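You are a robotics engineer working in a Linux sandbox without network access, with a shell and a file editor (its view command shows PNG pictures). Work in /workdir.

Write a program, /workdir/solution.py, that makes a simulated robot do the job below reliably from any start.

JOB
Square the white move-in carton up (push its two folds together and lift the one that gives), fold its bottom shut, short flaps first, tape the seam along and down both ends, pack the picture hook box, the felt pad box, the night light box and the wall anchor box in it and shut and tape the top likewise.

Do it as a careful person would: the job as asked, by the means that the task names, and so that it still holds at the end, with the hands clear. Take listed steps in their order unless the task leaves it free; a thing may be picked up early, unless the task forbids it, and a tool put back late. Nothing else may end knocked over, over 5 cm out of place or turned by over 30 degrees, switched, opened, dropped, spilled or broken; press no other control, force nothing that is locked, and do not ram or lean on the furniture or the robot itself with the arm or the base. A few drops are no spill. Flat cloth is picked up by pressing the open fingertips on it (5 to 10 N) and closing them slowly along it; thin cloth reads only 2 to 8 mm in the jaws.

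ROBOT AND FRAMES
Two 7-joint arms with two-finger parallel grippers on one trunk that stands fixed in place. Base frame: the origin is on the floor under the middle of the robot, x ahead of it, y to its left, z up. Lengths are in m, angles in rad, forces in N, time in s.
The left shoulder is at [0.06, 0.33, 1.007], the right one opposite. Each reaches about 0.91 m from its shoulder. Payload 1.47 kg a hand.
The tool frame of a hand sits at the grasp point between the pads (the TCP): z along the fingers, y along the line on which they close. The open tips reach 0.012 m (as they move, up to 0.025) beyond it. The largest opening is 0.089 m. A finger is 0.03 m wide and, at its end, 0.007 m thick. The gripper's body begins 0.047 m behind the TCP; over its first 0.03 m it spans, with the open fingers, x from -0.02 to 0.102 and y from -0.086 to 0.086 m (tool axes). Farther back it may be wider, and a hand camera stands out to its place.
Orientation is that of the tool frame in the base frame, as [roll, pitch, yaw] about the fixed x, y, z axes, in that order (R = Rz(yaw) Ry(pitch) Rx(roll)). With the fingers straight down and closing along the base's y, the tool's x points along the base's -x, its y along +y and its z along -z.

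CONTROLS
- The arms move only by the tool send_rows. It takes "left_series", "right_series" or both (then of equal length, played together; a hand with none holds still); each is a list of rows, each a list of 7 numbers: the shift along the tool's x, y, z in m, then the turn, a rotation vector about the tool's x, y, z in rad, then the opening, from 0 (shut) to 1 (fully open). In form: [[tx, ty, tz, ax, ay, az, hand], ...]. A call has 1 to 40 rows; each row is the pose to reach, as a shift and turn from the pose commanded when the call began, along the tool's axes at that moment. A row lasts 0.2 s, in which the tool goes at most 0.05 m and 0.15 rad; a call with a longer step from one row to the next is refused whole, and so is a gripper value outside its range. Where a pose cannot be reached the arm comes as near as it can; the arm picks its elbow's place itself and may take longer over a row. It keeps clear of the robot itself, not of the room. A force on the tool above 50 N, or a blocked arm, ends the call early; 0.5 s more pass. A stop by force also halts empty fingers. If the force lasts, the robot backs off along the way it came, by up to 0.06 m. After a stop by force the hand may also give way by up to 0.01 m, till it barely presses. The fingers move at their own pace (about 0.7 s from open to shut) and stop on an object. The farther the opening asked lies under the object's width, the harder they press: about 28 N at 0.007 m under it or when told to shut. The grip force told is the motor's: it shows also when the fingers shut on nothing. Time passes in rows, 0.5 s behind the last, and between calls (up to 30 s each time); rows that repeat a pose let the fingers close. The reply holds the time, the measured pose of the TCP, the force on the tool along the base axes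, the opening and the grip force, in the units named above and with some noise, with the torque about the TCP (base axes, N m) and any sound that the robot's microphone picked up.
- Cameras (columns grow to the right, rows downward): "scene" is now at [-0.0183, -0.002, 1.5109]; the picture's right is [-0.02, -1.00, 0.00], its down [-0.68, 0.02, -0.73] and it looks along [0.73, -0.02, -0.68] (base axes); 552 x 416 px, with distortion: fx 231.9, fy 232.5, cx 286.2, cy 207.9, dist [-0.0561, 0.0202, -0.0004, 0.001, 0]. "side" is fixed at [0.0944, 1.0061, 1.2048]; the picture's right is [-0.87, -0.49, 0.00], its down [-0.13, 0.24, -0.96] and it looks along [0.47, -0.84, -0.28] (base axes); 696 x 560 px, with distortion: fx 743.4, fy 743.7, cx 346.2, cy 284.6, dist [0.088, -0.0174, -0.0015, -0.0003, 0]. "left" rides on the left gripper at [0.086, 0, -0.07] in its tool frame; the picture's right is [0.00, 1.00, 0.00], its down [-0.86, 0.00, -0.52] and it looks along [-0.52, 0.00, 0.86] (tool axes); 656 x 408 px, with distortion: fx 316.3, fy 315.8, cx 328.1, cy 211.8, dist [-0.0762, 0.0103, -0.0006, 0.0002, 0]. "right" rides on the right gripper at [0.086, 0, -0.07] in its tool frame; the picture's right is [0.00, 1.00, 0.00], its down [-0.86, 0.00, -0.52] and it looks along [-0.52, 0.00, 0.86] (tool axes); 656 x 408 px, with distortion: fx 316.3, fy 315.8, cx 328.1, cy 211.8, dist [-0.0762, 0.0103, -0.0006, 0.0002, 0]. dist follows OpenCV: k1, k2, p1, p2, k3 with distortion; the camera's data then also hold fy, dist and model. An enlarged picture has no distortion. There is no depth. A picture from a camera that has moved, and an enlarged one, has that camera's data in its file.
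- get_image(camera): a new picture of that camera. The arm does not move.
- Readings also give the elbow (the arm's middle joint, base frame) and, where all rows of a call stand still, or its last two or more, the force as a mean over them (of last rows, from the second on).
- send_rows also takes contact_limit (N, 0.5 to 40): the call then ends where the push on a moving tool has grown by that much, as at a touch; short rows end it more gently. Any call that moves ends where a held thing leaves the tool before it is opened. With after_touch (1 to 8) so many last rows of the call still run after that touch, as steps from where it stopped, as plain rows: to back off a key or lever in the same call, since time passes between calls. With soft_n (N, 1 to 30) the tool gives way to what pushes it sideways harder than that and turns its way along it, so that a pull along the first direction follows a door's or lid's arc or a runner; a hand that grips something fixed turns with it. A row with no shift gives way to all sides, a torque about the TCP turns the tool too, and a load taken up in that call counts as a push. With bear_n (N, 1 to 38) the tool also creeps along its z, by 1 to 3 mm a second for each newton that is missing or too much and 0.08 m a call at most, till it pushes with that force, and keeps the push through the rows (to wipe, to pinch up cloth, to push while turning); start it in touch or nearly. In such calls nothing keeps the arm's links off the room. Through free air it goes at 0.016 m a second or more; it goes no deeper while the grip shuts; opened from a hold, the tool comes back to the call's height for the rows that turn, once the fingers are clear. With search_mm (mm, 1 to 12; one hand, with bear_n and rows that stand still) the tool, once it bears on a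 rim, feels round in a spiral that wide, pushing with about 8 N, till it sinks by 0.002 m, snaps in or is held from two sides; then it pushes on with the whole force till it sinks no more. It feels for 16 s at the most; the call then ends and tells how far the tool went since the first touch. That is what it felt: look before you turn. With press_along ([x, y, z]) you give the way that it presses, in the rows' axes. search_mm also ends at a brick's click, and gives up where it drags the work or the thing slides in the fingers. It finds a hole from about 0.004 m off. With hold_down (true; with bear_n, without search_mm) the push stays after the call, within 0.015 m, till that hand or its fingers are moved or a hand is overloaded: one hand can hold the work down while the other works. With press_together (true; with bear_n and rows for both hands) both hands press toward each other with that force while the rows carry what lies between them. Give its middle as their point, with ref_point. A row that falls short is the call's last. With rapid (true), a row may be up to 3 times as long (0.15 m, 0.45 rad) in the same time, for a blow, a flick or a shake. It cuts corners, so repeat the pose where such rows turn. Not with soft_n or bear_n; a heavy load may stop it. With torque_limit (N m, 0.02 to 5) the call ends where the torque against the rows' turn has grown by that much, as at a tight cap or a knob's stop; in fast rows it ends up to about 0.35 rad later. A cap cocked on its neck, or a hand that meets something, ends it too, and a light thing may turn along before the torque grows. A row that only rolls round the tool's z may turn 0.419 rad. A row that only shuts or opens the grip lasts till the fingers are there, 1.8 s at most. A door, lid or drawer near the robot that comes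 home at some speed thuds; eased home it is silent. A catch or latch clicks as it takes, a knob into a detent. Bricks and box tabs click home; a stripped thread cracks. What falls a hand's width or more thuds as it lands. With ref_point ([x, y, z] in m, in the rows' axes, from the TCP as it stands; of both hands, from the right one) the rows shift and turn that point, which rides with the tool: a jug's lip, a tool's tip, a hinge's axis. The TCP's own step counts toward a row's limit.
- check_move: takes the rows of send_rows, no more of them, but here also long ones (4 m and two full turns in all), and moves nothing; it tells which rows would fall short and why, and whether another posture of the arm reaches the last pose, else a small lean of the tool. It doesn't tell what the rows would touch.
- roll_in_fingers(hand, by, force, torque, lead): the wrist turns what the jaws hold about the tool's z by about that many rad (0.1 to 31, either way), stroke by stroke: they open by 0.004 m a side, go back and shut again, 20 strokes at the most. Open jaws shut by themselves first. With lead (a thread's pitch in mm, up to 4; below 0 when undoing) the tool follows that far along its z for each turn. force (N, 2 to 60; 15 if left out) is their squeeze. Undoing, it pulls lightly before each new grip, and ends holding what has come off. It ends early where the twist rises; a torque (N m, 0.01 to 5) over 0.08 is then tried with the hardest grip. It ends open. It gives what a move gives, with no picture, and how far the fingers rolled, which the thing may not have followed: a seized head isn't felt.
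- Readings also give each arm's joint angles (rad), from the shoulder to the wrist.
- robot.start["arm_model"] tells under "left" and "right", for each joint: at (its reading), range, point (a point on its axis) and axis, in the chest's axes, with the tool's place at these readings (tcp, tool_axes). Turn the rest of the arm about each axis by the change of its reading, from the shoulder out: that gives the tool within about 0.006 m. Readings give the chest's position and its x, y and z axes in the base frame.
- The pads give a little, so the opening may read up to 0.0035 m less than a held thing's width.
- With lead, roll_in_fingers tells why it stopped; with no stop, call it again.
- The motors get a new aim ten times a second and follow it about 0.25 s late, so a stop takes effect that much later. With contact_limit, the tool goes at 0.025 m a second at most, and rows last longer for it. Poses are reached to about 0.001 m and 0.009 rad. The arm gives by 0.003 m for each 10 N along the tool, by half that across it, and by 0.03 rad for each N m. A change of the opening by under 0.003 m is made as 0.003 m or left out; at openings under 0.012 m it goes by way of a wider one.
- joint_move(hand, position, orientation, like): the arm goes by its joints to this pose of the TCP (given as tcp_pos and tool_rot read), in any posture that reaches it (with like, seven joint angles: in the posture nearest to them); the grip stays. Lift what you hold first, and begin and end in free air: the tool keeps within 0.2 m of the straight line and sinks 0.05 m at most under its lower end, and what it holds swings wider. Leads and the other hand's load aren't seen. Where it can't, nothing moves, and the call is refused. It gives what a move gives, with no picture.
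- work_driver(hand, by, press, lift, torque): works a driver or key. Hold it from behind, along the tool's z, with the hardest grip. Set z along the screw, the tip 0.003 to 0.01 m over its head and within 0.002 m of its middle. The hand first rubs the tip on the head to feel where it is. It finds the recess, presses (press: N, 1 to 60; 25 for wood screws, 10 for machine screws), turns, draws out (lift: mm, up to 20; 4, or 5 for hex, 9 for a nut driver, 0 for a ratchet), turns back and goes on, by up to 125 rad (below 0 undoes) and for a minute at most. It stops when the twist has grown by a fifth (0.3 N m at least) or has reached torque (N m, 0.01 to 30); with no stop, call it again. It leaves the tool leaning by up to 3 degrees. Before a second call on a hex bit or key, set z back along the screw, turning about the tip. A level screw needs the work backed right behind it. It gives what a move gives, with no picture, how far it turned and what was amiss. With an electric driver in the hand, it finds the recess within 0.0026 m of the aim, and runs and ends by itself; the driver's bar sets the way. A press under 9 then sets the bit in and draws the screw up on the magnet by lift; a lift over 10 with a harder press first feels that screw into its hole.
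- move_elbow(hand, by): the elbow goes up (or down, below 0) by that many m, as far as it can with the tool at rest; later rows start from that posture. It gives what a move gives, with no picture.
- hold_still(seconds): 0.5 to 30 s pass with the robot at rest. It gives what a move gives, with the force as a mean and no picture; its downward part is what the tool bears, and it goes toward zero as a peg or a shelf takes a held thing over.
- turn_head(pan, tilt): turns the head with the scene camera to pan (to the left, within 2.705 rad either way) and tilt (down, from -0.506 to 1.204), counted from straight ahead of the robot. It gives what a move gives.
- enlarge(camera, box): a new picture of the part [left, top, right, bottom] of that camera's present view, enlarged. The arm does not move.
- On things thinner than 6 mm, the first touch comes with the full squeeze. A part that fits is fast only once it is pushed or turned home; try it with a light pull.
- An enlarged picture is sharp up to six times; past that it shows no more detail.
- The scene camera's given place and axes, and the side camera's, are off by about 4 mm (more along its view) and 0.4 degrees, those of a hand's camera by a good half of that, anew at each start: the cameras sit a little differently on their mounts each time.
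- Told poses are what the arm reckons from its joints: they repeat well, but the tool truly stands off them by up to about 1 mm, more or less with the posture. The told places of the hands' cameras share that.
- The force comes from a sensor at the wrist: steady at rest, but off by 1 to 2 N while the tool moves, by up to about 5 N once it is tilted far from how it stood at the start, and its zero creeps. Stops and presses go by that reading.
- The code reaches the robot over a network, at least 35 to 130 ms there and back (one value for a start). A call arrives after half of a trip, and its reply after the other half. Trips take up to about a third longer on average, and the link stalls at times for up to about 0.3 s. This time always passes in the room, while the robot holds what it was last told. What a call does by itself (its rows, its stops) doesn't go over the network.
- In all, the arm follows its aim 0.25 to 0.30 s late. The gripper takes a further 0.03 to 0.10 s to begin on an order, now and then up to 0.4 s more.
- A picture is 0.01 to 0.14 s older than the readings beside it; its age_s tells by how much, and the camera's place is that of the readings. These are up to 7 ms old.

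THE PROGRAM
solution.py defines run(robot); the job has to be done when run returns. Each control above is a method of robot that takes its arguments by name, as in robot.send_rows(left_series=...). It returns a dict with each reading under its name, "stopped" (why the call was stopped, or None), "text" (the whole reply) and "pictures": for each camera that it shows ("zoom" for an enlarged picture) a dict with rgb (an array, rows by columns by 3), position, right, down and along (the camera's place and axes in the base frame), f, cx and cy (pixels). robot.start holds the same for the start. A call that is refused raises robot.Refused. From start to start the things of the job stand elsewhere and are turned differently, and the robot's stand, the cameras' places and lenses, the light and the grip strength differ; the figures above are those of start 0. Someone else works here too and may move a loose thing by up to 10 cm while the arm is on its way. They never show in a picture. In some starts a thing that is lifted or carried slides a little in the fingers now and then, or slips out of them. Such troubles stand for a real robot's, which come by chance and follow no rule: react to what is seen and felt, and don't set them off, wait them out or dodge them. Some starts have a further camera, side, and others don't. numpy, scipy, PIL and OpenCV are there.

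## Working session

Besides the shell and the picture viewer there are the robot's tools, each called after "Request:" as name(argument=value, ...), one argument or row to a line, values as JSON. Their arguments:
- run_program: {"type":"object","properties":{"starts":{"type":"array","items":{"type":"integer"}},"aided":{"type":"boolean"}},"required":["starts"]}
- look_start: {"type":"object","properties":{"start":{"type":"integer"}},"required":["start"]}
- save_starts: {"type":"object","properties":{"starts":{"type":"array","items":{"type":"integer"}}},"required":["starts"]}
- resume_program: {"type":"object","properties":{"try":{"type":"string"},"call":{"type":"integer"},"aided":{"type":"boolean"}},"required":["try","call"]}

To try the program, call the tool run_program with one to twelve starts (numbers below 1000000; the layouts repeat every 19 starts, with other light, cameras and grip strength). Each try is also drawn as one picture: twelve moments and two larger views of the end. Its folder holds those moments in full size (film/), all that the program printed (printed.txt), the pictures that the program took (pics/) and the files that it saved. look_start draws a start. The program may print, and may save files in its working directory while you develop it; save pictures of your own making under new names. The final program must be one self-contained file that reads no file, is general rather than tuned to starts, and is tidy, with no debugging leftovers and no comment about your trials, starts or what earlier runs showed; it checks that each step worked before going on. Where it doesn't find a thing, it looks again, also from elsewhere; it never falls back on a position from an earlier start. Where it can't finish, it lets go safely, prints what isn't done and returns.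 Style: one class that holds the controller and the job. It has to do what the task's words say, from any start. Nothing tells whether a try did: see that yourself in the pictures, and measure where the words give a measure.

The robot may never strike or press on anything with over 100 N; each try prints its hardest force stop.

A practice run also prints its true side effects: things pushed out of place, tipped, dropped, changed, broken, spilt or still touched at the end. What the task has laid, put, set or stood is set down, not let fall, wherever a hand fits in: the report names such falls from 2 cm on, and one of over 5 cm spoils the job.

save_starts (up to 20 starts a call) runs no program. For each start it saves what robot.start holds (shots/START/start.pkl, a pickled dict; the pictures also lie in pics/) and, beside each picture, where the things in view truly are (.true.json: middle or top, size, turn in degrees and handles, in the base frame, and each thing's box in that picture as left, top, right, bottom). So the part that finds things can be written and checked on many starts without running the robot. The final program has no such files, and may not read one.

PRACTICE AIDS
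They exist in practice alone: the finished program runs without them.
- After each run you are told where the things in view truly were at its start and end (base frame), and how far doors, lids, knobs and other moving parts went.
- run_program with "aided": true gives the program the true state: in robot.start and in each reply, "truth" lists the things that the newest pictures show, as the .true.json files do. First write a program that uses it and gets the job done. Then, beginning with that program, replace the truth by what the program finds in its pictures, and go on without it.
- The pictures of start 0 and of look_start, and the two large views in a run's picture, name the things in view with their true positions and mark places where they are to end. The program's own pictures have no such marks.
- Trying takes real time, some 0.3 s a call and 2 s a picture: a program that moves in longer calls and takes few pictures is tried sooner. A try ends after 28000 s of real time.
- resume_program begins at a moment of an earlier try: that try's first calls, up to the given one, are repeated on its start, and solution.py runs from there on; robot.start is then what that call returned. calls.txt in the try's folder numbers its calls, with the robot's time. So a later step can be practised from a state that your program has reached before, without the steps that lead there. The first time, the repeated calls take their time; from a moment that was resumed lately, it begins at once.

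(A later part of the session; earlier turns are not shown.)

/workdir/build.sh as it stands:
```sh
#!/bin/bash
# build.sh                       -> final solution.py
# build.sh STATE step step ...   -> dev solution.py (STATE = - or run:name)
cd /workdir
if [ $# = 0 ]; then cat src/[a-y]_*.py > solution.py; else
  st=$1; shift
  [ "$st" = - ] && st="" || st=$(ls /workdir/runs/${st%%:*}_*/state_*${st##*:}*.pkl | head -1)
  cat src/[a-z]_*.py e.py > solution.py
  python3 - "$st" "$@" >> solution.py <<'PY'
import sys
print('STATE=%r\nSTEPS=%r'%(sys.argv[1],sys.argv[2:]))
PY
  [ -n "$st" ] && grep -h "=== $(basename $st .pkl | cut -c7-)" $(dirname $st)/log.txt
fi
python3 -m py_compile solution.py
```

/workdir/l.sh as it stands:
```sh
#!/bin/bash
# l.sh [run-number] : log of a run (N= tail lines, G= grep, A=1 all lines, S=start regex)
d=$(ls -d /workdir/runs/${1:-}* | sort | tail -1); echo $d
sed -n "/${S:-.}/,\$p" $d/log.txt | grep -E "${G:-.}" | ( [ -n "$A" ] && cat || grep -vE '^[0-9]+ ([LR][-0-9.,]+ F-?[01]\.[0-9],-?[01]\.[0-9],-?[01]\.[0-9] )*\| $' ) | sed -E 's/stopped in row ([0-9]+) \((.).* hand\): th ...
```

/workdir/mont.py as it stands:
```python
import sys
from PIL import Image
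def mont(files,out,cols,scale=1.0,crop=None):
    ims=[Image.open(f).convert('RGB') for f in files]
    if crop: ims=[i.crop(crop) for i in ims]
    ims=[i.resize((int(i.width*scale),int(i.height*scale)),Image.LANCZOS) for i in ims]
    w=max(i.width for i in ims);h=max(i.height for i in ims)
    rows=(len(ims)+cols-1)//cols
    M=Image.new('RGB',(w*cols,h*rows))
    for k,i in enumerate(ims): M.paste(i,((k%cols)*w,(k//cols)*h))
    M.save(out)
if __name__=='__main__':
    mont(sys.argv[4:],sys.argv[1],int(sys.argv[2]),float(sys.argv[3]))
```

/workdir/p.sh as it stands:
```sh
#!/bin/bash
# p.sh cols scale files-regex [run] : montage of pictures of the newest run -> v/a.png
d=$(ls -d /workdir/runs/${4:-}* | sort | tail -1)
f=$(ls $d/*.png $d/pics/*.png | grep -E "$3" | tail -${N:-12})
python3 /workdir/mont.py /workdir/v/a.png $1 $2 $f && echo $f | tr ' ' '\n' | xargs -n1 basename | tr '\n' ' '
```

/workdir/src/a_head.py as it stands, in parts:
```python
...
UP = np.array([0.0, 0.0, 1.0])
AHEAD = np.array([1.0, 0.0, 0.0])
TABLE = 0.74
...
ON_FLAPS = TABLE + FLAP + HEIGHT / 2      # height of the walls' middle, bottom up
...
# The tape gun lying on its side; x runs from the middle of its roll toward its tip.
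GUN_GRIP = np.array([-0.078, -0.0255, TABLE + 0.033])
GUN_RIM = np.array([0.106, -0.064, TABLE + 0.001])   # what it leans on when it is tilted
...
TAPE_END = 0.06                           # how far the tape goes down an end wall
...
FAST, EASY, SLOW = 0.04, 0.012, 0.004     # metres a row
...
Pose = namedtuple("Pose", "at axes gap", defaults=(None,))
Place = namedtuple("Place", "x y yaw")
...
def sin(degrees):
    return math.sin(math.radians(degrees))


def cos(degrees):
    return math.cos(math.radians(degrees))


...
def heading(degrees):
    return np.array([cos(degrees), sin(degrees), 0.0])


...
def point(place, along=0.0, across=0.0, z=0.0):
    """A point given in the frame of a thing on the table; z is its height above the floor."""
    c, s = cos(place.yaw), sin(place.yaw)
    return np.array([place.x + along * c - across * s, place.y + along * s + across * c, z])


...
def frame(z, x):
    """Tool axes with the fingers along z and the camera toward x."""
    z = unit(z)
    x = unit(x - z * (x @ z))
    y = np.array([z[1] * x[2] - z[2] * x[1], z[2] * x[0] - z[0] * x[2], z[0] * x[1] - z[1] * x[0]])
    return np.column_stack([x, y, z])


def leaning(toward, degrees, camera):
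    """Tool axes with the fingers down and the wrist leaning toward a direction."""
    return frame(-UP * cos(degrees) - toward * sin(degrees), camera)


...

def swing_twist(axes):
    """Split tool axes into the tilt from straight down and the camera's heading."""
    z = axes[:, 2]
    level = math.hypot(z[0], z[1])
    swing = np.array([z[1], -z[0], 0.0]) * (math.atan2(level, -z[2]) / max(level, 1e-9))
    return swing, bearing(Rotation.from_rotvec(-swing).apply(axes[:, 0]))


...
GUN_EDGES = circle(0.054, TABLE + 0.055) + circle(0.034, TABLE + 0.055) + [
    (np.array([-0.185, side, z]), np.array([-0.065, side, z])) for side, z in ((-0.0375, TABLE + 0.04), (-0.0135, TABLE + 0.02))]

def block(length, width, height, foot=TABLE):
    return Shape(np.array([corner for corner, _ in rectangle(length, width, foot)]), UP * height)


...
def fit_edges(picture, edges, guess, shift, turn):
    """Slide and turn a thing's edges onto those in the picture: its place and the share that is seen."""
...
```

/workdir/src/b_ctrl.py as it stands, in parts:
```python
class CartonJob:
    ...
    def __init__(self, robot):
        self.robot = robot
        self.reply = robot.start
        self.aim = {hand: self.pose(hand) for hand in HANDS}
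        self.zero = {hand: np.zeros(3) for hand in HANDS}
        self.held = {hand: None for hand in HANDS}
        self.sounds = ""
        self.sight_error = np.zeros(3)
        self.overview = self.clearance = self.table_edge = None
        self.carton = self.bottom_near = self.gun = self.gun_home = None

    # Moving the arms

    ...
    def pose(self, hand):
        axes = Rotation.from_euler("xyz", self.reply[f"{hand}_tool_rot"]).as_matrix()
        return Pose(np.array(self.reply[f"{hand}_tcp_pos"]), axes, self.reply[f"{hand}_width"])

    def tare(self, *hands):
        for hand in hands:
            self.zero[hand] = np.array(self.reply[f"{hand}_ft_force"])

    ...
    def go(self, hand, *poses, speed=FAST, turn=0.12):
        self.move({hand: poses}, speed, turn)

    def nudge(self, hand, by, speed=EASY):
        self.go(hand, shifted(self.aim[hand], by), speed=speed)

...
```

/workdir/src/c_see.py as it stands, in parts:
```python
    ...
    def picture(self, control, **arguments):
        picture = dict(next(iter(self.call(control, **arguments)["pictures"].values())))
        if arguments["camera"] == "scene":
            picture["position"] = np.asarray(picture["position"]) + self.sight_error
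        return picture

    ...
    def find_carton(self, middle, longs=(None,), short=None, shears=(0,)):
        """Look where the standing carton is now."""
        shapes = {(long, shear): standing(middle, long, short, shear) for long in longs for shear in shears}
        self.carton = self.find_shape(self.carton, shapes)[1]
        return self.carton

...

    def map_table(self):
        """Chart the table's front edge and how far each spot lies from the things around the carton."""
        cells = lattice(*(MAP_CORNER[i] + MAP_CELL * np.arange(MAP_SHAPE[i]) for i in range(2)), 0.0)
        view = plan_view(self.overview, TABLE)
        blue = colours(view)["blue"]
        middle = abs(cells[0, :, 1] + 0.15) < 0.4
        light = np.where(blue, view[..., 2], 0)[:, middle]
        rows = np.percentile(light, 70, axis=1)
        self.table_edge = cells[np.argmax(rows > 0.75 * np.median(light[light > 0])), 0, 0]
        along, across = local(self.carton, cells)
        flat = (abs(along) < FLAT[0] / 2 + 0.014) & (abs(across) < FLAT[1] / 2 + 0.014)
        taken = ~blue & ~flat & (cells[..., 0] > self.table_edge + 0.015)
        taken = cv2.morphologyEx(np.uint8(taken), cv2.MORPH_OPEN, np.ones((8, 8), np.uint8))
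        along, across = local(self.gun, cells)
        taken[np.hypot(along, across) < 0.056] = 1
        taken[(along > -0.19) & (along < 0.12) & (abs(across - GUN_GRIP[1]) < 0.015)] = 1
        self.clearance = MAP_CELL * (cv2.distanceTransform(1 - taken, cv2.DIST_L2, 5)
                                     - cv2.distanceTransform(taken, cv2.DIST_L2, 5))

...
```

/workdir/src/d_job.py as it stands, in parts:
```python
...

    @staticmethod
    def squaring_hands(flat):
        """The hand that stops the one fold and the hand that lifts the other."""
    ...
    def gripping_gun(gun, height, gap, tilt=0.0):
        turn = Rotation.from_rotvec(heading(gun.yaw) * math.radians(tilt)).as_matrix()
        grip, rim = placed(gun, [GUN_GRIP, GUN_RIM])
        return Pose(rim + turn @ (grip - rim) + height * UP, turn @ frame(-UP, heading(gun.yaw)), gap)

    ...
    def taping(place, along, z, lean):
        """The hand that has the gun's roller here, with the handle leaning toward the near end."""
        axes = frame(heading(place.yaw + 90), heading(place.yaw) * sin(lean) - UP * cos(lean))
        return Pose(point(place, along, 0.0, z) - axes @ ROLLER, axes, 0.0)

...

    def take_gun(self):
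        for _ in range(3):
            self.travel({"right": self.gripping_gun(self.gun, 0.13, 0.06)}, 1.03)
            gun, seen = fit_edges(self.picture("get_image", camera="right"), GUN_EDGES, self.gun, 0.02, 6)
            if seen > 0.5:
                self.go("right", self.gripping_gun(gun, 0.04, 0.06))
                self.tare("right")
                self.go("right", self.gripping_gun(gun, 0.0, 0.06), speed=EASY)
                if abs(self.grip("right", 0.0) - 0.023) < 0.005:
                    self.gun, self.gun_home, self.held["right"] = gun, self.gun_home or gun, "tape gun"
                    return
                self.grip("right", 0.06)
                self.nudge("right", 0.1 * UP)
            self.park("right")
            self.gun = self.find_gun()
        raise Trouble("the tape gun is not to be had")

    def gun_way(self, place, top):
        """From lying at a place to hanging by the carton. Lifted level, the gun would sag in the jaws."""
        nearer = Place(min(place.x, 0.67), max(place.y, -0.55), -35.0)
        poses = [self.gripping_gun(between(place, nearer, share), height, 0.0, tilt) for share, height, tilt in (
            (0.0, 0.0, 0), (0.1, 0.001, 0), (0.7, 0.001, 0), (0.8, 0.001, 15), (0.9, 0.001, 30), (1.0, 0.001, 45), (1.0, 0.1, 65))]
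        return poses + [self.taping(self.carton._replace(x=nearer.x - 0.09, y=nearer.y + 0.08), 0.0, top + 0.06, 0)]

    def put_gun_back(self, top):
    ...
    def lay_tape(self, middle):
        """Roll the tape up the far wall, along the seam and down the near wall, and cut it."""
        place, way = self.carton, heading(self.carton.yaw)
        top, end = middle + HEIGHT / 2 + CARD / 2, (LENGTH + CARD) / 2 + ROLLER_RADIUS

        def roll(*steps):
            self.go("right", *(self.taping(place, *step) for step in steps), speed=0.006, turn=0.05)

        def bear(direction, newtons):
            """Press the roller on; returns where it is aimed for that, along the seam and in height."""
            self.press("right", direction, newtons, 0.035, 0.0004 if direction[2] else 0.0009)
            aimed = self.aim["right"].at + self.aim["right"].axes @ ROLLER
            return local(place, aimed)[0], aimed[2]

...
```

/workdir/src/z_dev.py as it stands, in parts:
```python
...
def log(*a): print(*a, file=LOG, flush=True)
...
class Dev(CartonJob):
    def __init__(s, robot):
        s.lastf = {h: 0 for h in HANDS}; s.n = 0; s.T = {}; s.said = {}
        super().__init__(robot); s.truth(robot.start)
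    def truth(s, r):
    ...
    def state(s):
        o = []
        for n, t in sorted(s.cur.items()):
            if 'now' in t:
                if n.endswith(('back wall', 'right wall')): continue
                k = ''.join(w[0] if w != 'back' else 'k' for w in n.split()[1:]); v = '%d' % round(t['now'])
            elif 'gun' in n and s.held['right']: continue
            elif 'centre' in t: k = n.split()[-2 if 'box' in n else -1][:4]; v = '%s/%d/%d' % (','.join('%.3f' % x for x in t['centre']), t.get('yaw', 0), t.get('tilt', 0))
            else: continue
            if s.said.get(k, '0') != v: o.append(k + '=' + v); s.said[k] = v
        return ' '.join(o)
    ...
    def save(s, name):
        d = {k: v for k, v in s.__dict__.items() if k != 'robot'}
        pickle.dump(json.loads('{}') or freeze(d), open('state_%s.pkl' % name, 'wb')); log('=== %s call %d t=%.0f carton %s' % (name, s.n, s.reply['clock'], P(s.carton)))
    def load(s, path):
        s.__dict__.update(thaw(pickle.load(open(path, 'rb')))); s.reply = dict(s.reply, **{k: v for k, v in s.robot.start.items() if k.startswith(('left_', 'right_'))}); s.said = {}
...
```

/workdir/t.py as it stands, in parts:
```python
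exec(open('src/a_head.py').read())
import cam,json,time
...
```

Request:
run_program(
  starts=[5],
  aided=true,
)

```text
start 5: the program ran to its end; ended at 282 s after 132 calls; force stops 0; side effects: mk carton back bottom is still touched; mk carton front bottom is still touched; mk gun is still touched; picture: runs/054_start5/film.png
truly, at the start (base frame, m): picture hook box middle [0.794, 0.209, 0.766], turned -127.0 degrees; white move-in carton inside top [0.591, -0.152, 0.818], turned -87.0 degrees; felt pad box middle [0.724, 0.117, 0.763], turned -127.0 degrees; night light box middle [0.874, 0.149, 0.768], turned -127.0 degrees; wall anchor box middle [0.804, 0.056, 0.765], turned -127.0 degrees; white move-in carton back bottom flap middle [0.554, -0.304, 0.751], turned to 0.0 degrees (shut 90.0, open 0.0); white move-in carton right bottom flap middle [0.559, -0.339, 0.744], turned to -0.0 degrees (shut 90.0, open 0.0); white move-in carton front bottom flap middle [0.547, -0.154, 0.742], turned to 0.0 degrees (shut 90.0, open 0.0); white move-in carton left bottom flap middle [0.549, -0.119, 0.748], turned to 0.0 degrees (shut 90.0, open 0.0); white move-in carton back wall middle [0.643, -0.3, 0.751], turned to 178.0 degrees (shut 90.0, open 0.0); white move-in carton right wall middle [0.644, -0.335, 0.744], turned to 2.0 degrees (shut 90.0, open 0.0); white move-in carton left wall middle [0.634, -0.115, 0.748], turned to 2.0 degrees (shut 90.0, open 0.0)
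truly, at the end (base frame, m): white move-in carton middle [0.593, -0.215, 0.866], turned -20.0 degrees; picture hook box middle [0.794, 0.209, 0.766], turned -127.0 degrees; white move-in carton inside top [0.619, -0.143, 0.911], turned -20.0 degrees; felt pad box middle [0.724, 0.117, 0.763], turned -127.0 degrees; night light box middle [0.874, 0.149, 0.768], turned -127.0 degrees; wall anchor box middle [0.804, 0.056, 0.765], turned -127.0 degrees; white move-in carton left bottom flap middle [0.551, -0.12, 0.907], turned to 99.5 degrees (shut 90.0, open 0.0); red tape gun middle [0.783, -0.199, 1.059], turned 50.0 degrees; white move-in carton front bottom flap middle [0.606, -0.179, 0.917], turned to 90.3 degrees (shut 90.0, open 0.0); white move-in carton left wall middle [0.516, -0.106, 0.866], turned to 87.7 degrees (shut 90.0, open 0.0); white move-in carton back bottom flap middle [0.637, -0.108, 0.917], turned to 90.3 degrees (shut 90.0, open 0.0); white move-in carton back wall middle [0.65, -0.072, 0.866], turned to 92.3 degrees (shut 90.0, open 0.0); white move-in carton right bottom flap middle [0.691, -0.167, 0.913], turned to 90.0 degrees (shut 90.0, open 0.0); white move-in carton left top flap middle [0.516, -0.106, 0.782], turned to -0.0 degrees (shut 90.0, open 0.0); white move-in carton front top flap middle [0.593, -0.214, 0.778], turned to 2.2 degrees (shut 90.0, open 0.0); white move-in carton right wall middle [0.727, -0.181, 0.866], turned to 87.7 degrees (shut 90.0, open 0.0)
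truly, parts that move: white move-in carton back bottom flap turns from 90 (shut) to 0 (open) degrees: 0 at the start, -1.5 to 90.4 on the way, 90.3 at the end; white move-in carton right bottom flap turns from 90 (shut) to 0 (open) degrees: -0 at the start, -0 to 145 on the way, 90 at the end; white move-in carton front bottom flap turns from 90 (shut) to 0 (open) degrees: 0 at the start, -0.7 to 90.3 on the way, 90.3 at the end; white move-in carton left bottom flap turns from 90 (shut) to 0 (open) degrees: 0 at the start, 0 to 163.9 on the way, 99.5 at the end; white move-in carton back wall turns from 90 (shut) to 0 (open) degrees: 178 at the start, 47.6 to 178 on the way, 92.3 at the end; white move-in carton right wall turns from 90 (shut) to 0 (open) degrees: 2 at the start, 2 to 132.4 on the way, 87.7 at the end; white move-in carton left wall turns from 90 (shut) to 0 (open) degrees: 2 at the start, 2 to 132.4 on the way, 87.7 at the end; white move-in carton back top flap turns from 90 (shut) to 0 (open) degrees: 0 at the start, -1 to 1.7 on the way, 0.9 at the end
```

```bash
cd /workdir; G='===|File|fit|spot' W=150 ./l.sh;  N=45 W=170 ./l.sh
```

```text
/workdir/runs/054_start5
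=== 0_survey call 0 t=0 carton None
  fit 1 (0.6540,-0.2240,-84.0) -> (0.6500,-0.2275,-86.4) seen 0.80 0.2s
  fit 2 (0.6500,-0.2275,-86.4) -> (0.6347,-0.2231,-87.5) seen 0.78 0.2s
  fit 3 (0.6500,-0.2275,-86.4) -> (0.6500,-0.2275,-86.4) seen 0.82 0.2s
  fit 4 (0.7620,-0.6160,-6.0) -> (0.7545,-0.6164,1.1) seen 0.87 0.2s
=== 1_make_room call 15 t=21 carton (0.6347,-0.2231,-87.5)
  spot (0.6347,-0.2231,-87.5) -> (0.6300,-0.2300,-86.0) room 0.032 foot 0.072 reach [0.118 0.127 0.15  0.156 0.115 0.2  ]
  fit 5 (0.6347,-0.2231,-87.5) -> (0.6347,-0.2225,-86.3) seen 0.87 0.2s
  fit 6 (0.6300,-0.2300,-86.0) -> (0.6325,-0.2294,-86.0) seen 0.81 0.2s
=== 2_square_up call 26 t=37 carton (0.6325,-0.2294,-86.0)
  fit 7 (0.6325,-0.2294,-86.0) -> (0.6325,-0.2294,-86.0) seen 0.82 0.2s
  fit 8 (0.6325,-0.2294,-86.0) -> (0.6175,-0.2444,-92.5) seen 0.49 0.2s
  fit 9 (0.6325,-0.2294,-86.0) -> (0.6310,-0.2254,-87.9) seen 0.38 0.2s
  fit 10 (0.6325,-0.2294,-86.0) -> (0.6315,-0.2254,-87.8) seen 0.33 0.2s
  fit 11 (0.6325,-0.2294,-86.0) -> (0.6320,-0.2254,-87.8) seen 0.38 0.2s
  fit 12 (0.6325,-0.2294,-86.0) -> (0.6495,-0.2244,-87.6) seen 0.38 0.2s
  fit 13 (0.6325,-0.2294,-86.0) -> (0.6325,-0.2254,-87.7) seen 0.44 0.2s
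  fit 14 (0.6325,-0.2294,-86.0) -> (0.6305,-0.2254,-87.7) seen 0.87 0.2s
=== 3_stand_up call 47 t=82 carton (0.6277,-0.1557,-87.7)
  spot (0.5600,-0.1600,-22.0) -> (0.6200,-0.1500,-18.0) room 0.123 foot 0.017 reach [0.151 0.089 0.064 0.071 0.042 0.103 0.118 0.121 0.041 0.042 0.058
  spot (0.6200,-0.1500,-80.0) -> (0.6200,-0.1500,-95.0) room 0.091 foot 0.042 reach [0.082 0.039 0.132]
  fit 15 (0.6200,-0.1500,-95.0) -> (0.6205,-0.1330,-94.5) seen 0.66 0.2s
  fit 16 (0.6200,-0.1500,-95.0) -> (0.6200,-0.1380,-94.0) seen 0.76 0.2s
  fit 17 (0.6200,-0.1500,-95.0) -> (0.6205,-0.1455,-96.4) seen 0.88 0.2s
  fit 18 (0.6200,-0.1500,-95.0) -> (0.6180,-0.1465,-93.1) seen 0.90 0.2s
  fit 19 (0.6200,-0.1500,-95.0) -> (0.6190,-0.1475,-94.0) seen 0.99 0.2s
  fit 20 (0.6200,-0.1500,-95.0) -> (0.6185,-0.1535,-94.5) seen 0.86 0.2s
  fit 21 (0.6200,-0.1500,-95.0) -> (0.6180,-0.1585,-94.3) seen 0.82 0.2s
=== 4_swing_round call 56 t=107 carton (0.6190,-0.1475,-94.0)
  spot (0.5600,-0.1600,-22.0) -> (0.6200,-0.1500,-18.0) room 0.123 foot 0.017 reach [0.151 0.089 0.064 0.071 0.042 0.103 0.118 0.121 0.041 0.042 0.058
  fit 22 (0.6190,-0.1475,-94.0) -> (0.6220,-0.1340,-95.4) seen 0.63 0.2s
  fit 23 (0.6190,-0.1475,-94.0) -> (0.6125,-0.1410,-102.2) seen 0.73 0.2s
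  fit 24 (0.6190,-0.1475,-94.0) -> (0.6160,-0.1440,-97.2) seen 0.87 0.2s
  fit 25 (0.6190,-0.1475,-94.0) -> (0.6185,-0.1445,-95.7) seen 0.93 0.2s
  fit 26 (0.6190,-0.1475,-94.0) -> (0.6190,-0.1480,-94.0) seen 0.87 0.2s
  fit 27 (0.6190,-0.1475,-94.0) -> (0.6170,-0.1545,-95.5) seen 0.79 0.2s
  fit 28 (0.6190,-0.1475,-94.0) -> (0.6180,-0.1585,-94.3) seen 0.75 0.2s
  fit 29 (0.6200,-0.1500,-18.0) -> (0.6460,-0.1575,-17.3) seen 0.77 0.2s
  fit 30 (0.6200,-0.1500,-18.0) -> (0.6410,-0.1560,-17.3) seen 0.75 0.2s
  fit 31 (0.6200,-0.1500,-18.0) -> (0.6420,-0.1560,-17.5) seen 0.76 0.2s
  fit 32 (0.6200,-0.1500,-18.0) -> (0.6360,-0.1550,-18.0) seen 0.79 0.2s
  fit 33 (0.6200,-0.1500,-18.0) -> (0.6320,-0.1535,-18.0) seen 0.83 0.2s
  fit 34 (0.6200,-0.1500,-18.0) -> (0.6305,-0.1525,-18.0) seen 0.92 0.2s
  fit 35 (0.6200,-0.1500,-18.0) -> (0.6325,-0.1510,-18.2) seen 0.88 0.2s
=== 5_fold_short_flaps call 65 t=127 carton (0.6305,-0.1525,-18.0)
=== 6_crease_short_flaps call 80 t=172 carton (0.6305,-0.1525,-18.0)
  fit 36 (0.6305,-0.1525,-18.0) -> (0.6130,-0.1440,-18.2) seen 0.70 0.2s
=== 7_fold_long_flaps call 85 t=193 carton (0.6130,-0.1440,-18.2)
  fit 37 (0.6130,-0.1440,-18.2) -> (0.6120,-0.1415,-18.5) seen 0.93 0.2s
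=== 8_take_gun call 111 t=242 carton (0.6120,-0.1415,-18.5)
  fit 38 (0.7545,-0.6164,1.1) -> (0.7508,-0.6134,0.6) seen 0.69 0.2s
=== 9_find_carton call 119 t=260 carton (0.6120,-0.1415,-18.5)
  fit 39 (0.6120,-0.1415,-18.5) -> (0.6145,-0.1410,-20.4) seen 0.71 0.2s
=== 10_lay_tape call 120 t=260 carton (0.6145,-0.1410,-20.4)
File "solution.py", line 1127, in lay_tape File "solution.py", line 1116, in listen <run_path>.Trouble: no tape comes off on the far wall
=== fail call 131 t=282 carton (0.6145,-0.1410,-20.4)
/workdir/runs/054_start5
85 L0.523,-0.112,1.034 F-0.2,0.2,-0.6 R0.693,-0.174,1.036 F-0.2,-0.2,0.4 | C=0.591,-0.218,0.866/-19/90 lbf=100 rbf=96
=== 7_fold_long_flaps call 85 t=193 carton (0.6130,-0.1440,-18.2)
  fit 37 (0.6130,-0.1440,-18.2) -> (0.6120,-0.1415,-18.5) seen 0.93 0.2s
90 R0.581,-0.236,0.931 F0.2,-0.7,0.8 | C=0.593,-0.213,0.866/-19/90 rbf=95
92 L0.635,-0.044,0.999 F-0.6,-1.2,0.0 | C=0.593,-0.213,0.866/-19/89 kbf=3 rbf=94
93 L0.631,-0.061,0.998 F-1.8,-5.1,-2.8 R0.580,-0.239,0.931 F1.7,3.9,0.6 | C=0.593,-0.214,0.866/-20/88 kbf=18
94 L0.626,-0.078,0.985 F-2.1,-4.7,-3.2 | C=0.593,-0.214,0.866/-20/89 kbf=37 ftf=2
95 L0.618,-0.102,0.951 F-1.1,-5.5,-6.9 | C=0.592,-0.215,0.866/-20/90 kbf=80 ftf=3
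96 L0.617,-0.104,0.945 F-0.5,-3.7,-7.1 | kbf=90
97 L0.617,-0.103,0.944 F-0.5,-3.7,-11.5 | 
98 L0.617,-0.103,0.944 F4.4,-6.8,-17.7 | 
99 L0.616,-0.106,0.944 F2.9,-3.1,-16.9 R0.556,-0.307,0.969 F0.1,-1.0,0.6 | C=0.591,-0.218,0.866/-20/90 ktf=-1 ftf=5
100 R0.628,-0.252,1.001 F1.5,1.9,0.0 | C=0.592,-0.217,0.866/-20/90 ktf=0 fbf=5
101 R0.636,-0.233,0.997 F2.9,4.5,-2.4 | C=0.593,-0.215,0.866/-20/90 ktf=1 fbf=20 ftf=2
102 R0.642,-0.215,0.986 F0.8,2.9,-4.9 | C=0.593,-0.216,0.866/-20/90 fbf=39 ftf=3
103 R0.650,-0.194,0.950 F0.8,2.4,-6.8 | ktf=0 fbf=85
104 L0.626,-0.072,1.012 F-0.4,0.3,0.0 R0.650,-0.192,0.950 F-1.3,0.3,-6.7 | C=0.593,-0.214,0.866/-20/90 kbf=53 ktf=2 fbf=86 ftf=2 lw=88 rbf=89
105 L0.555,-0.123,1.019 F0.1,1.2,-0.8 | fbf=88 rbf=90
106 L0.555,-0.124,0.949 F-0.7,0.8,-3.2 | kbf=83
107 L0.555,-0.124,0.945 F0.1,0.3,-5.0 R0.650,-0.191,0.948 F-2.2,-0.2,-4.2 | kbf=88 fbf=89
108 L0.555,-0.124,0.943 F1.1,-0.7,-9.4 | kbf=90 fbf=90
109 L0.555,-0.125,0.943 F2.0,-1.1,-11.2 w0.0621 | 
110 R0.557,-0.308,1.069 F-0.1,0.0,0.0 | C=0.593,-0.215,0.866/-20/90 ktf=1
111 L0.555,-0.125,0.942 F3.2,-1.7,-14.4 w0.0627 | 
=== 8_take_gun call 111 t=242 carton (0.6120,-0.1415,-18.5)
112 R0.613,-0.466,1.050 F-0.2,0.2,-0.1 right hand out of reach, approached as far as the arm can: row 21 (row 21: joint 7 at its end (1 is at the shoulder); short by 0.00
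113 R0.613,-0.463,1.049 F0.2,0.7,0.0 right hand out of reach, approached as far as the arm can: row 1 (row 1: joint 7 at its end (1 is at the shoulder); short by 0.006 m 
  fit 38 (0.7545,-0.6164,1.1) -> (0.7508,-0.6134,0.6) seen 0.69 0.2s
119 R0.673,-0.639,0.773 F0.6,0.6,-0.7 w0.0219 | gun=0.719,-0.621,0.769/1/0
=== 9_find_carton call 119 t=260 carton (0.6120,-0.1415,-18.5)
  fit 39 (0.6120,-0.1415,-18.5) -> (0.6145,-0.1410,-20.4) seen 0.71 0.2s
=== 10_lay_tape call 120 t=260 carton (0.6145,-0.1410,-20.4)
121 R0.591,-0.517,1.058 F0.0,-1.2,2.8 w0.0219 | 
122 R0.774,-0.204,1.146 F0.1,-0.8,3.1 w0.0219 | 
123 R0.774,-0.203,1.046 F0.0,-1.4,2.8 w0.0219 | 
124 R0.770,-0.202,1.046 F-0.8,0.2,0.9 w0.0219 | 
125 R0.767,-0.202,1.046 F-2.4,1.1,0.2 w0.0219 | 
126 R0.765,-0.201,1.046 F-3.5,1.3,0.7 w0.0219 | 
127 R0.764,-0.200,1.046 F-3.9,1.1,0.8 w0.0219 | 
128 R0.764,-0.201,1.075 F-3.2,1.4,1.0 w0.0225 | 
129 R0.763,-0.201,1.075 F-3.7,1.5,1.0 w0.0225 | 
130 R0.762,-0.201,1.076 F-4.0,1.4,0.9 w0.0225 | 
131 R0.762,-0.200,1.106 F-3.1,1.6,-0.4 w0.0225 | 
File "solution.py", line 1127, in lay_tape File "solution.py", line 1116, in listen <run_path>.Trouble: no tape comes off on the far wall
=== fail call 131 t=282 carton (0.6145,-0.1410,-20.4)
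```

```bash
cd /workdir; cat > ih.py <<'E'
import pickle,numpy as np,sys,glob,math
from scipy.spatial.transform import Rotation as R
for f in sys.argv[1:]:
    d=pickle.load(open(f,'rb')); r=d['reply']; A=R.from_euler('xyz',r['right_tool_rot']).as_matrix()
    g=[v for k,v in d['T'].items() if 'gun' in k][0]; h=A.T@(np.array(g['centre'])-g['handles'][0])
    print(f,g,(A.T@(np.array(g['centre'])-r['right_tcp_pos'])).round(4),'ang %.1f'%math.degrees(math.atan2(h[2],h[0])),h.round(3),r['right_wrist_torque'])
E
python3 ih.py runs/054_start5/state_fail.pkl runs/053_start0/state_fail.pkl; ./p.sh 2 1 'zoom|right' 054 >/dev/null; N=2 ./p.sh 2 1 'zoom' 054
```

```text
runs/054_start5/state_fail.pkl {'name': 'red tape gun', 'centre': [0.783, -0.199, 1.059], 'size': [0.307, 0.125, 0.058], 'yaw': 50.0, 'tilt': 96, 'foot_top_z': [0.901, 1.217], 'handles': [[0.76, -0.201, 1.151]]} [ 0.0477 -0.0187  0.0079] ang 5.8 [ 0.092 -0.019  0.009] [-0.24, -0.44, -0.18]
runs/053_start0/state_fail.pkl {'name': 'red tape gun', 'centre': [0.451, -0.039, 1.098], 'size': [0.307, 0.125, 0.058], 'yaw': -29.0, 'tilt': 89, 'foot_top_z': [0.94, 1.257], 'handles': [[0.387, -0.004, 1.159]]} [ 0.0449 -0.016   0.0024] ang -1.6 [ 0.094 -0.016 -0.003] [0.25, 0.17, 0.22]
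148_zoom.png 161_zoom.png 
```

View /workdir/v/a.png

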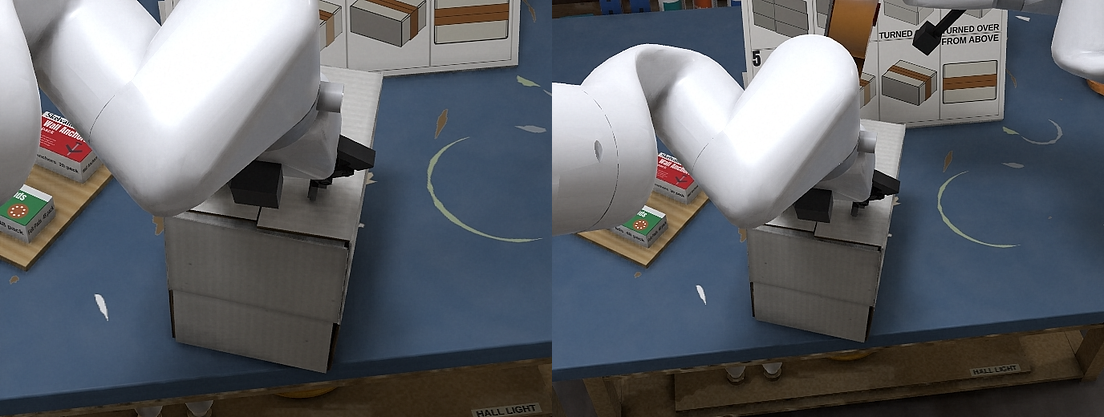

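```bash
cd /workdir; python3 - <<'E'
p='src/z_dev.py'; s=open(p).read()
s=s.replace("""            elif 'gun' in n and s.held['right']: continue
""","""            elif 'gun' in n and s.held['right']:
                p = s.pose('right'); c = p.axes.T @ (np.array(t['centre']) - p.at); h = p.axes.T @ (np.array(t['centre']) - t['handles'][0])
                k = 'inhand'; v = '%d,%d,%d/%d' % (*np.round(c * 500) * 2, round(math.degrees(math.atan2(h[2], h[0]))))
""")
open(p,'w').write(s)
E
cat > e.py <<'E'
def exp(j):
    j.take_gun(); j.find_carton(ON_FLAPS); j.picture('get_image',camera='right')
    top=.9187; place=j.carton; way=heading(place.yaw); end=.12425
    for p in j.gun_way(j.gun,top)+[j.taping(place, end + 0.014, top + 0.04, 0)]:
        j.go('right',p,speed=.03,turn=.09)
    j.picture('get_image',camera='right')
    j.go("right", j.taping(place, end + 0.014, top - TAPE_END, 0), speed=0.02); j.tare('right')
    for k in range(8): j.nudge('right',-way*(0.008 if k==0 else 0.003),SLOW)
    j.nudge('right',UP*0.03,.006); j.nudge('right',UP*0.02,.006)
    j.nudge('right',way*0.025,.006);  j.picture('get_image',camera='right')
E
./build.sh 054:8_take 'exp(j)'
```

```text
=== 8_take_gun call 111 t=242 carton (0.6120,-0.1415,-18.5)
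```

Request:
resume_program(
  try="054_start5",
  call=111,
  aided=true,
)

```text
start 5: the program ran to its end; ended at 292 s after 33 calls; force stops 0; side effects: mk carton back bottom is still touched; mk carton front bottom is still touched; mk gun is still touched; picture: runs/055_start5/film.png
truly, at the start (base frame, m): picture hook box middle [0.794, 0.209, 0.766], turned -127.0 degrees; white move-in carton inside top [0.591, -0.152, 0.818], turned -87.0 degrees; felt pad box middle [0.724, 0.117, 0.763], turned -127.0 degrees; night light box middle [0.874, 0.149, 0.768], turned -127.0 degrees; wall anchor box middle [0.804, 0.056, 0.765], turned -127.0 degrees; white move-in carton back bottom flap middle [0.554, -0.304, 0.751], turned to 0.0 degrees (shut 90.0, open 0.0); white move-in carton right bottom flap middle [0.559, -0.339, 0.744], turned to -0.0 degrees (shut 90.0, open 0.0); white move-in carton front bottom flap middle [0.547, -0.154, 0.742], turned to 0.0 degrees (shut 90.0, open 0.0); white move-in carton left bottom flap middle [0.549, -0.119, 0.748], turned to 0.0 degrees (shut 90.0, open 0.0); white move-in carton back wall middle [0.643, -0.3, 0.751], turned to 178.0 degrees (shut 90.0, open 0.0); white move-in carton right wall middle [0.644, -0.335, 0.744], turned to 2.0 degrees (shut 90.0, open 0.0); white move-in carton left wall middle [0.634, -0.115, 0.748], turned to 2.0 degrees (shut 90.0, open 0.0)
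truly, at the end (base frame, m): white move-in carton middle [0.593, -0.215, 0.866], turned -20.0 degrees; picture hook box middle [0.794, 0.209, 0.766], turned -127.0 degrees; white move-in carton inside top [0.619, -0.143, 0.911], turned -20.0 degrees; felt pad box middle [0.724, 0.117, 0.763], turned -127.0 degrees; night light box middle [0.874, 0.149, 0.768], turned -127.0 degrees; wall anchor box middle [0.804, 0.056, 0.765], turned -127.0 degrees; white move-in carton left bottom flap middle [0.551, -0.12, 0.907], turned to 99.5 degrees (shut 90.0, open 0.0); red tape gun middle [0.79, -0.203, 1.044], turned 74.0 degrees; white move-in carton front bottom flap middle [0.606, -0.179, 0.917], turned to 90.3 degrees (shut 90.0, open 0.0); white move-in carton left wall middle [0.516, -0.106, 0.866], turned to 87.7 degrees (shut 90.0, open 0.0); white move-in carton back bottom flap middle [0.637, -0.108, 0.917], turned to 90.3 degrees (shut 90.0, open 0.0); white move-in carton back wall middle [0.65, -0.072, 0.866], turned to 92.3 degrees (shut 90.0, open 0.0); white move-in carton right bottom flap middle [0.691, -0.167, 0.913], turned to 90.0 degrees (shut 90.0, open 0.0); white move-in carton left top flap middle [0.516, -0.106, 0.782], turned to -0.0 degrees (shut 90.0, open 0.0); white move-in carton front top flap middle [0.593, -0.214, 0.778], turned to 2.2 degrees (shut 90.0, open 0.0); white move-in carton right wall middle [0.727, -0.181, 0.866], turned to 87.7 degrees (shut 90.0, open 0.0)
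truly, parts that move: white move-in carton back bottom flap turns from 90 (shut) to 0 (open) degrees: 0 at the start, -1.5 to 90.4 on the way, 90.3 at the end; white move-in carton right bottom flap turns from 90 (shut) to 0 (open) degrees: -0 at the start, -0 to 145 on the way, 90 at the end; white move-in carton front bottom flap turns from 90 (shut) to 0 (open) degrees: 0 at the start, -0.7 to 90.3 on the way, 90.3 at the end; white move-in carton left bottom flap turns from 90 (shut) to 0 (open) degrees: 0 at the start, 0 to 163.9 on the way, 99.5 at the end; white move-in carton back wall turns from 90 (shut) to 0 (open) degrees: 178 at the start, 47.6 to 178 on the way, 92.3 at the end; white move-in carton right wall turns from 90 (shut) to 0 (open) degrees: 2 at the start, 2 to 132.4 on the way, 87.7 at the end; white move-in carton left wall turns from 90 (shut) to 0 (open) degrees: 2 at the start, 2 to 132.4 on the way, 87.7 at the end; white move-in carton back top flap turns from 90 (shut) to 0 (open) degrees: 0 at the start, -1 to 1.7 on the way, 0.9 at the end
```

```bash
cd /workdir; A=1 W=170 ./l.sh
```

```text
/workdir/runs/055_start5
=== 0_exp call 111 t=242 carton (0.6120,-0.1415,-18.5)
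112 R0.613,-0.465,1.050 F-0.2,0.2,-0.1 right hand out of reach, approached as far as the arm can: row 21 (row 21: joint 7 at its end (1 is at the shoulder); short by 0.00
113 R0.613,-0.463,1.049 F0.5,0.5,0.0 right hand out of reach, approached as far as the arm can: row 1 (row 1: joint 7 at its end (1 is at the shoulder); short by 0.006 m 
114 R0.637,-0.623,1.030 F0.3,0.8,0.0 | 
115 R0.677,-0.644,0.902 F0.3,0.4,0.5 | gun=0.719,-0.625,0.769/0/0
  fit 1 (0.7545,-0.6164,1.1) -> (0.7508,-0.6136,0.4) seen 0.68 0.2s
117 R0.673,-0.641,0.813 F0.0,0.4,0.3 | 
118 R0.673,-0.640,0.773 F-0.2,0.2,-0.6 | 
119 R0.673,-0.641,0.773 F0.7,0.8,-0.4 w0.0219 | gun=0.720,-0.623,0.769/0/0
120 enlarge | C=0.593,-0.215,0.866/-20/90 inhand=46,-18,4/0
  fit 2 (0.6120,-0.1415,-18.5) -> (0.6145,-0.1410,-20.4) seen 0.72 0.2s
122 R0.674,-0.640,0.773 F-0.1,0.9,-0.4 w0.0219 | 
123 R0.664,-0.630,0.773 F-0.1,0.3,-0.3 w0.0219 | 
124 R0.613,-0.561,0.774 F-0.2,0.0,-0.6 w0.0219 | 
125 R0.602,-0.558,0.783 F-0.1,-0.2,2.7 w0.0219 | inhand=46,-18,4/1
126 R0.588,-0.557,0.789 F-0.9,-0.4,1.1 w0.0219 | 
127 R0.572,-0.555,0.791 F-0.3,-0.6,1.7 w0.0219 | inhand=48,-18,4/1
128 R0.563,-0.568,0.889 F0.2,-1.1,3.1 w0.0219 | 
129 R0.611,-0.485,1.164 F0.2,-1.0,3.6 w0.0219 | inhand=46,-18,6/2
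130 R0.776,-0.204,1.143 F0.0,-0.7,3.6 w0.0219 | inhand=48,-18,6/1
132 R0.776,-0.204,1.044 F0.0,-1.3,3.5 w0.0219 | inhand=46,-18,6/1
133 R0.768,-0.202,1.044 F-1.1,0.5,-0.1 w0.0219 | inhand=46,-18,6/2
134 R0.766,-0.201,1.044 F-2.4,1.3,-0.6 w0.0219 | inhand=46,-18,4/1
135 R0.763,-0.200,1.045 F-4.0,1.5,-0.3 w0.0225 | inhand=48,-18,6/1
136 R0.761,-0.200,1.044 F-4.5,1.6,-0.6 w0.0225 | inhand=46,-18,4/2
137 R0.759,-0.199,1.045 F-4.6,1.6,0.0 w0.0228 | inhand=48,-20,6/2
138 R0.756,-0.198,1.044 F-4.7,1.8,-0.4 w0.0231 | inhand=46,-20,6/2
139 R0.753,-0.197,1.045 F-4.9,1.8,0.0 w0.0237 | inhand=46,-20,4/2
140 R0.750,-0.196,1.044 F-5.0,2.0,-0.3 w0.0243 | inhand=46,-22,4/2
141 R0.750,-0.195,1.074 F-4.3,1.9,0.5 w0.0243 heard: rip | inhand=46,-22,6/2
142 R0.750,-0.196,1.094 F-4.1,2.0,0.2 w0.0243 heard: rip | inhand=46,-20,6/2
143 R0.771,-0.202,1.093 F0.0,-0.1,-0.2 w0.0219 | inhand=48,-18,6/2
=== end call 144 t=292 carton (0.6145,-0.1410,-20.4)
```

```bash
cd /workdir; python3 - <<'E'
p='src/a_head.py'; s=open(p).read()
i=s.index("GUN_GRIP = "); k=s.index("ROLLER_RADIUS")
s=s[:i]+'''GUN_GRIP = np.array([-0.083, -0.0255, TABLE + 0.036])
GUN_PITCH = 20                            # of the fingers, whose pads then cover more of the handle
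GUN_RIM = np.array([0.106, -0.064, TABLE + 0.001])   # what it leans on when it is tilted
ROLLER = np.array([0.108, -0.0595, TABLE + 0.030])
'''+s[k:]
s=s.replace('''def swing_twist(axes):''','''def joined(outer, inner):
    """A pose that is given in the frame of another, in the frame that holds that one."""
    return Pose(outer.at + outer.axes @ inner.at, outer.axes @ inner.axes, inner.gap)


def inverse(pose):
    return Pose(-pose.axes.T @ pose.at, pose.axes.T, pose.gap)


def lying_pose(place):
    return Pose(point(place), frame(UP, heading(place.yaw)))


def swing_twist(axes):''')
s=s.replace('''

def block(length''','''
GUN_HOLD = Pose(GUN_GRIP, leaning(-AHEAD, GUN_PITCH, AHEAD), 0.0)


def block(length''').replace("\n\nGUN_HOLD","\nGUN_HOLD")
open(p,'w').write(s)

p='src/b_ctrl.py'; s=open(p).read()
s=s.replace("        self.carton = self.bottom_near = self.gun = self.gun_home = None\n","        self.carton = self.bottom_near = self.gun = self.gun_home = None\n        self.gun_hold = GUN_HOLD\n")
open(p,'w').write(s)

p='src/c_see.py'; s=open(p).read()
s=s.replace('''    def map_table(self):''','''    def gun_in_hand(self):
        """How the hand camera sees the gun slid and turned between the pads, as a pose in the gun's frame."""
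        pads = Pose(GUN_GRIP, frame(heading(90), AHEAD))
        seen_from = inverse(joined(joined(self.pose("right"), inverse(GUN_HOLD)), pads))
        picture = self.picture("get_image", camera="right")
        picture.update({key: seen_from.axes @ picture[key] for key in ("right", "down", "along")},
                       position=seen_from.at + seen_from.axes @ picture["position"])
        edges = [(np.array(edge) - pads.at) @ pads.axes for edge in GUN_EDGES if edge[0][0] < 0.02]
        slip, seen = fit_edges(picture, edges, Place(0.0, 0.0, 0.0), 0.012, 10)
        return joined(joined(pads, lying_pose(slip)), inverse(pads)) if seen > 0.4 else None

    def map_table(self):''')
open(p,'w').write(s)

p='src/d_job.py'; s=open(p).read()
i=s.index("    @staticmethod\n    def gripping_gun"); k=s.index("    def take_gun")
s=s[:i]+'''    def gripping_gun(self, gun, height, gap, tilt=0.0):
        turn = Rotation.from_euler("x", tilt, degrees=True).as_matrix()
        tilted = Pose(GUN_RIM - turn @ GUN_RIM + height * UP, turn)
        return joined(joined(lying_pose(gun), tilted), self.gun_hold)._replace(gap=gap)

    def taping(self, place, along, z, lean):
        """The hand that has the gun's roller here, with the handle leaning toward the near end."""
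        axes = frame(heading(place.yaw - 90), heading(place.yaw) * sin(lean) - UP * cos(lean))
        return joined(Pose(point(place, along, 0.0, z) - axes @ ROLLER, axes), self.gun_hold)

'''+s[k:]
s=s.replace('''            aimed = self.aim["right"].at + self.aim["right"].axes @ ROLLER
''','''            gun = joined(self.aim["right"], inverse(self.gun_hold))
            aimed = gun.at + gun.axes @ ROLLER
''')
open(p,'w').write(s)
p='src/z_dev.py'; s=open(p).read()
s=s.replace("p = s.pose('right'); c = p.axes.T @ (np.array(t['centre']) - p.at); h = p.axes.T @ (np.array(t['centre']) - t['handles'][0])","p = s.pose('right'); A = np.diag([1, -1, -1]) @ GUN_HOLD.axes @ p.axes.T; c = A @ (np.array(t['centre']) - p.at); h = A @ (np.array(t['centre']) - t['handles'][0])")
s=s.replace("if k != 'robot'}","if k != 'robot'}").replace("s.said = {}\n    def snap","s.said = {}; s.gun_hold = s.gun_hold if s.held['right'] else GUN_HOLD\n    def snap")
open(p,'w').write(s)
E
cat > e.py <<'E'
def exp(j):
    global GUN_HOLD, GUN_GRIP
    G=exp.__globals__
    top=.9187; end=.12425
    for pitch,x,z in ((20,-.083,.776),(30,-.086,.775)):
        G['GUN_GRIP']=np.array([x,-.0255,z]); G['GUN_HOLD']=j.gun_hold=Pose(G['GUN_GRIP'],leaning(-AHEAD,pitch,AHEAD),0.0)
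        j.take_gun(); log('TRY',pitch); j.find_carton(ON_FLAPS); j.gun_in_hand()
        place=j.carton; way=heading(place.yaw)
        j.go('right',*j.gun_way(j.gun,top),j.taping(place, end + 0.014, top + 0.04, 0),speed=.03,turn=.09)
        j.gun_in_hand()
        j.go("right", j.taping(place, end + 0.014, top - TAPE_END, 0), speed=0.02); j.tare('right')
        for k in range(7): j.nudge('right',-way*(0.011 if k==0 else 0.003),SLOW)
        j.nudge('right',UP*0.05,.006)
        j.nudge('right',way*0.025,.006); j.nudge('right',UP*0.12);  j.gun_in_hand()
        j.put_gun_back(top)
E
./build.sh 054:8_take 'exp(j)'
```

```text
=== 8_take_gun call 111 t=242 carton (0.6120,-0.1415,-18.5)
```

Request:
resume_program(
  try="054_start5",
  call=111,
  aided=true,
)

```text
start 5: the program ran to its end; ended at 356 s after 57 calls; force stops 0; side effects: mk carton back bottom is still touched; mk carton front bottom is still touched; picture: runs/056_start5/film.png
truly, at the start (base frame, m): picture hook box middle [0.794, 0.209, 0.766], turned -127.0 degrees; white move-in carton inside top [0.591, -0.152, 0.818], turned -87.0 degrees; felt pad box middle [0.724, 0.117, 0.763], turned -127.0 degrees; night light box middle [0.874, 0.149, 0.768], turned -127.0 degrees; wall anchor box middle [0.804, 0.056, 0.765], turned -127.0 degrees; white move-in carton back bottom flap middle [0.554, -0.304, 0.751], turned to 0.0 degrees (shut 90.0, open 0.0); white move-in carton right bottom flap middle [0.559, -0.339, 0.744], turned to -0.0 degrees (shut 90.0, open 0.0); white move-in carton front bottom flap middle [0.547, -0.154, 0.742], turned to 0.0 degrees (shut 90.0, open 0.0); white move-in carton left bottom flap middle [0.549, -0.119, 0.748], turned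 to 0.0 degrees (shut 90.0, open 0.0); white move-in carton back wall middle [0.643, -0.3, 0.751], turned to 178.0 degrees (shut 90.0, open 0.0); white move-in carton right wall middle [0.644, -0.335, 0.744], turned to 2.0 degrees (shut 90.0, open 0.0); white move-in carton left wall middle [0.634, -0.115, 0.748], turned to 2.0 degrees (shut 90.0, open 0.0)
truly, at the end (base frame, m): white move-in carton middle [0.593, -0.215, 0.866], turned -20.0 degrees; white move-in carton inside top [0.619, -0.143, 0.911], turned -20.0 degrees; felt pad box middle [0.724, 0.117, 0.763], turned -127.0 degrees; night light box middle [0.874, 0.149, 0.768], turned -127.0 degrees; wall anchor box middle [0.804, 0.056, 0.765], turned -127.0 degrees; white move-in carton left bottom flap middle [0.551, -0.12, 0.907], turned to 99.5 degrees (shut 90.0, open 0.0); white move-in carton front bottom flap middle [0.606, -0.179, 0.917], turned to 90.3 degrees (shut 90.0, open 0.0); white move-in carton left wall middle [0.516, -0.106, 0.866], turned to 87.6 degrees (shut 90.0, open 0.0); white move-in carton back bottom flap middle [0.637, -0.108, 0.917], turned to 90.3 degrees (shut 90.0, open 0.0); white move-in carton back wall middle [0.65, -0.072, 0.866], turned to 92.4 degrees (shut 90.0, open 0.0); white move-in carton right bottom flap middle [0.692, -0.167, 0.913], turned to 90.0 degrees (shut 90.0, open 0.0); red tape gun middle [0.72, -0.623, 0.769], turned 1.0 degrees; white move-in carton left top flap middle [0.516, -0.106, 0.782], turned to -0.0 degrees (shut 90.0, open 0.0); white move-in carton front top flap middle [0.593, -0.214, 0.778], turned to 2.1 degrees (shut 90.0, open 0.0); white move-in carton right wall middle [0.727, -0.181, 0.866], turned to 87.6 degrees (shut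 90.0, open 0.0); white move-in carton back top flap middle [0.65, -0.073, 0.778], turned to 0.8 degrees (shut 90.0, open 0.0)
truly, parts that move: white move-in carton back bottom flap turns from 90 (shut) to 0 (open) degrees: 0 at the start, 0 to 90.3 on the way, 90.3 at the end; white move-in carton right bottom flap turns from 90 (shut) to 0 (open) degrees: -0 at the start, -0 to 90 on the way, 90 at the end; white move-in carton front bottom flap turns from 90 (shut) to 0 (open) degrees: 0 at the start, 0 to 90.3 on the way, 90.3 at the end; white move-in carton left bottom flap turns from 90 (shut) to 0 (open) degrees: 0 at the start, 0 to 99.5 on the way, 99.5 at the end; white move-in carton back wall turns from 90 (shut) to 0 (open) degrees: 178 at the start, 92.2 to 178 on the way, 92.4 at the end; white move-in carton right wall turns from 90 (shut) to 0 (open) degrees: 2 at the start, 2 to 87.8 on the way, 87.6 at the end; white move-in carton left wall turns from 90 (shut) to 0 (open) degrees: 2 at the start, 2 to 87.8 on the way, 87.6 at the end; white move-in carton left top flap turns from 90 (shut) to 0 (open) degrees: -0 at the start, -0 to -0 on the way, -0 at the end
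```

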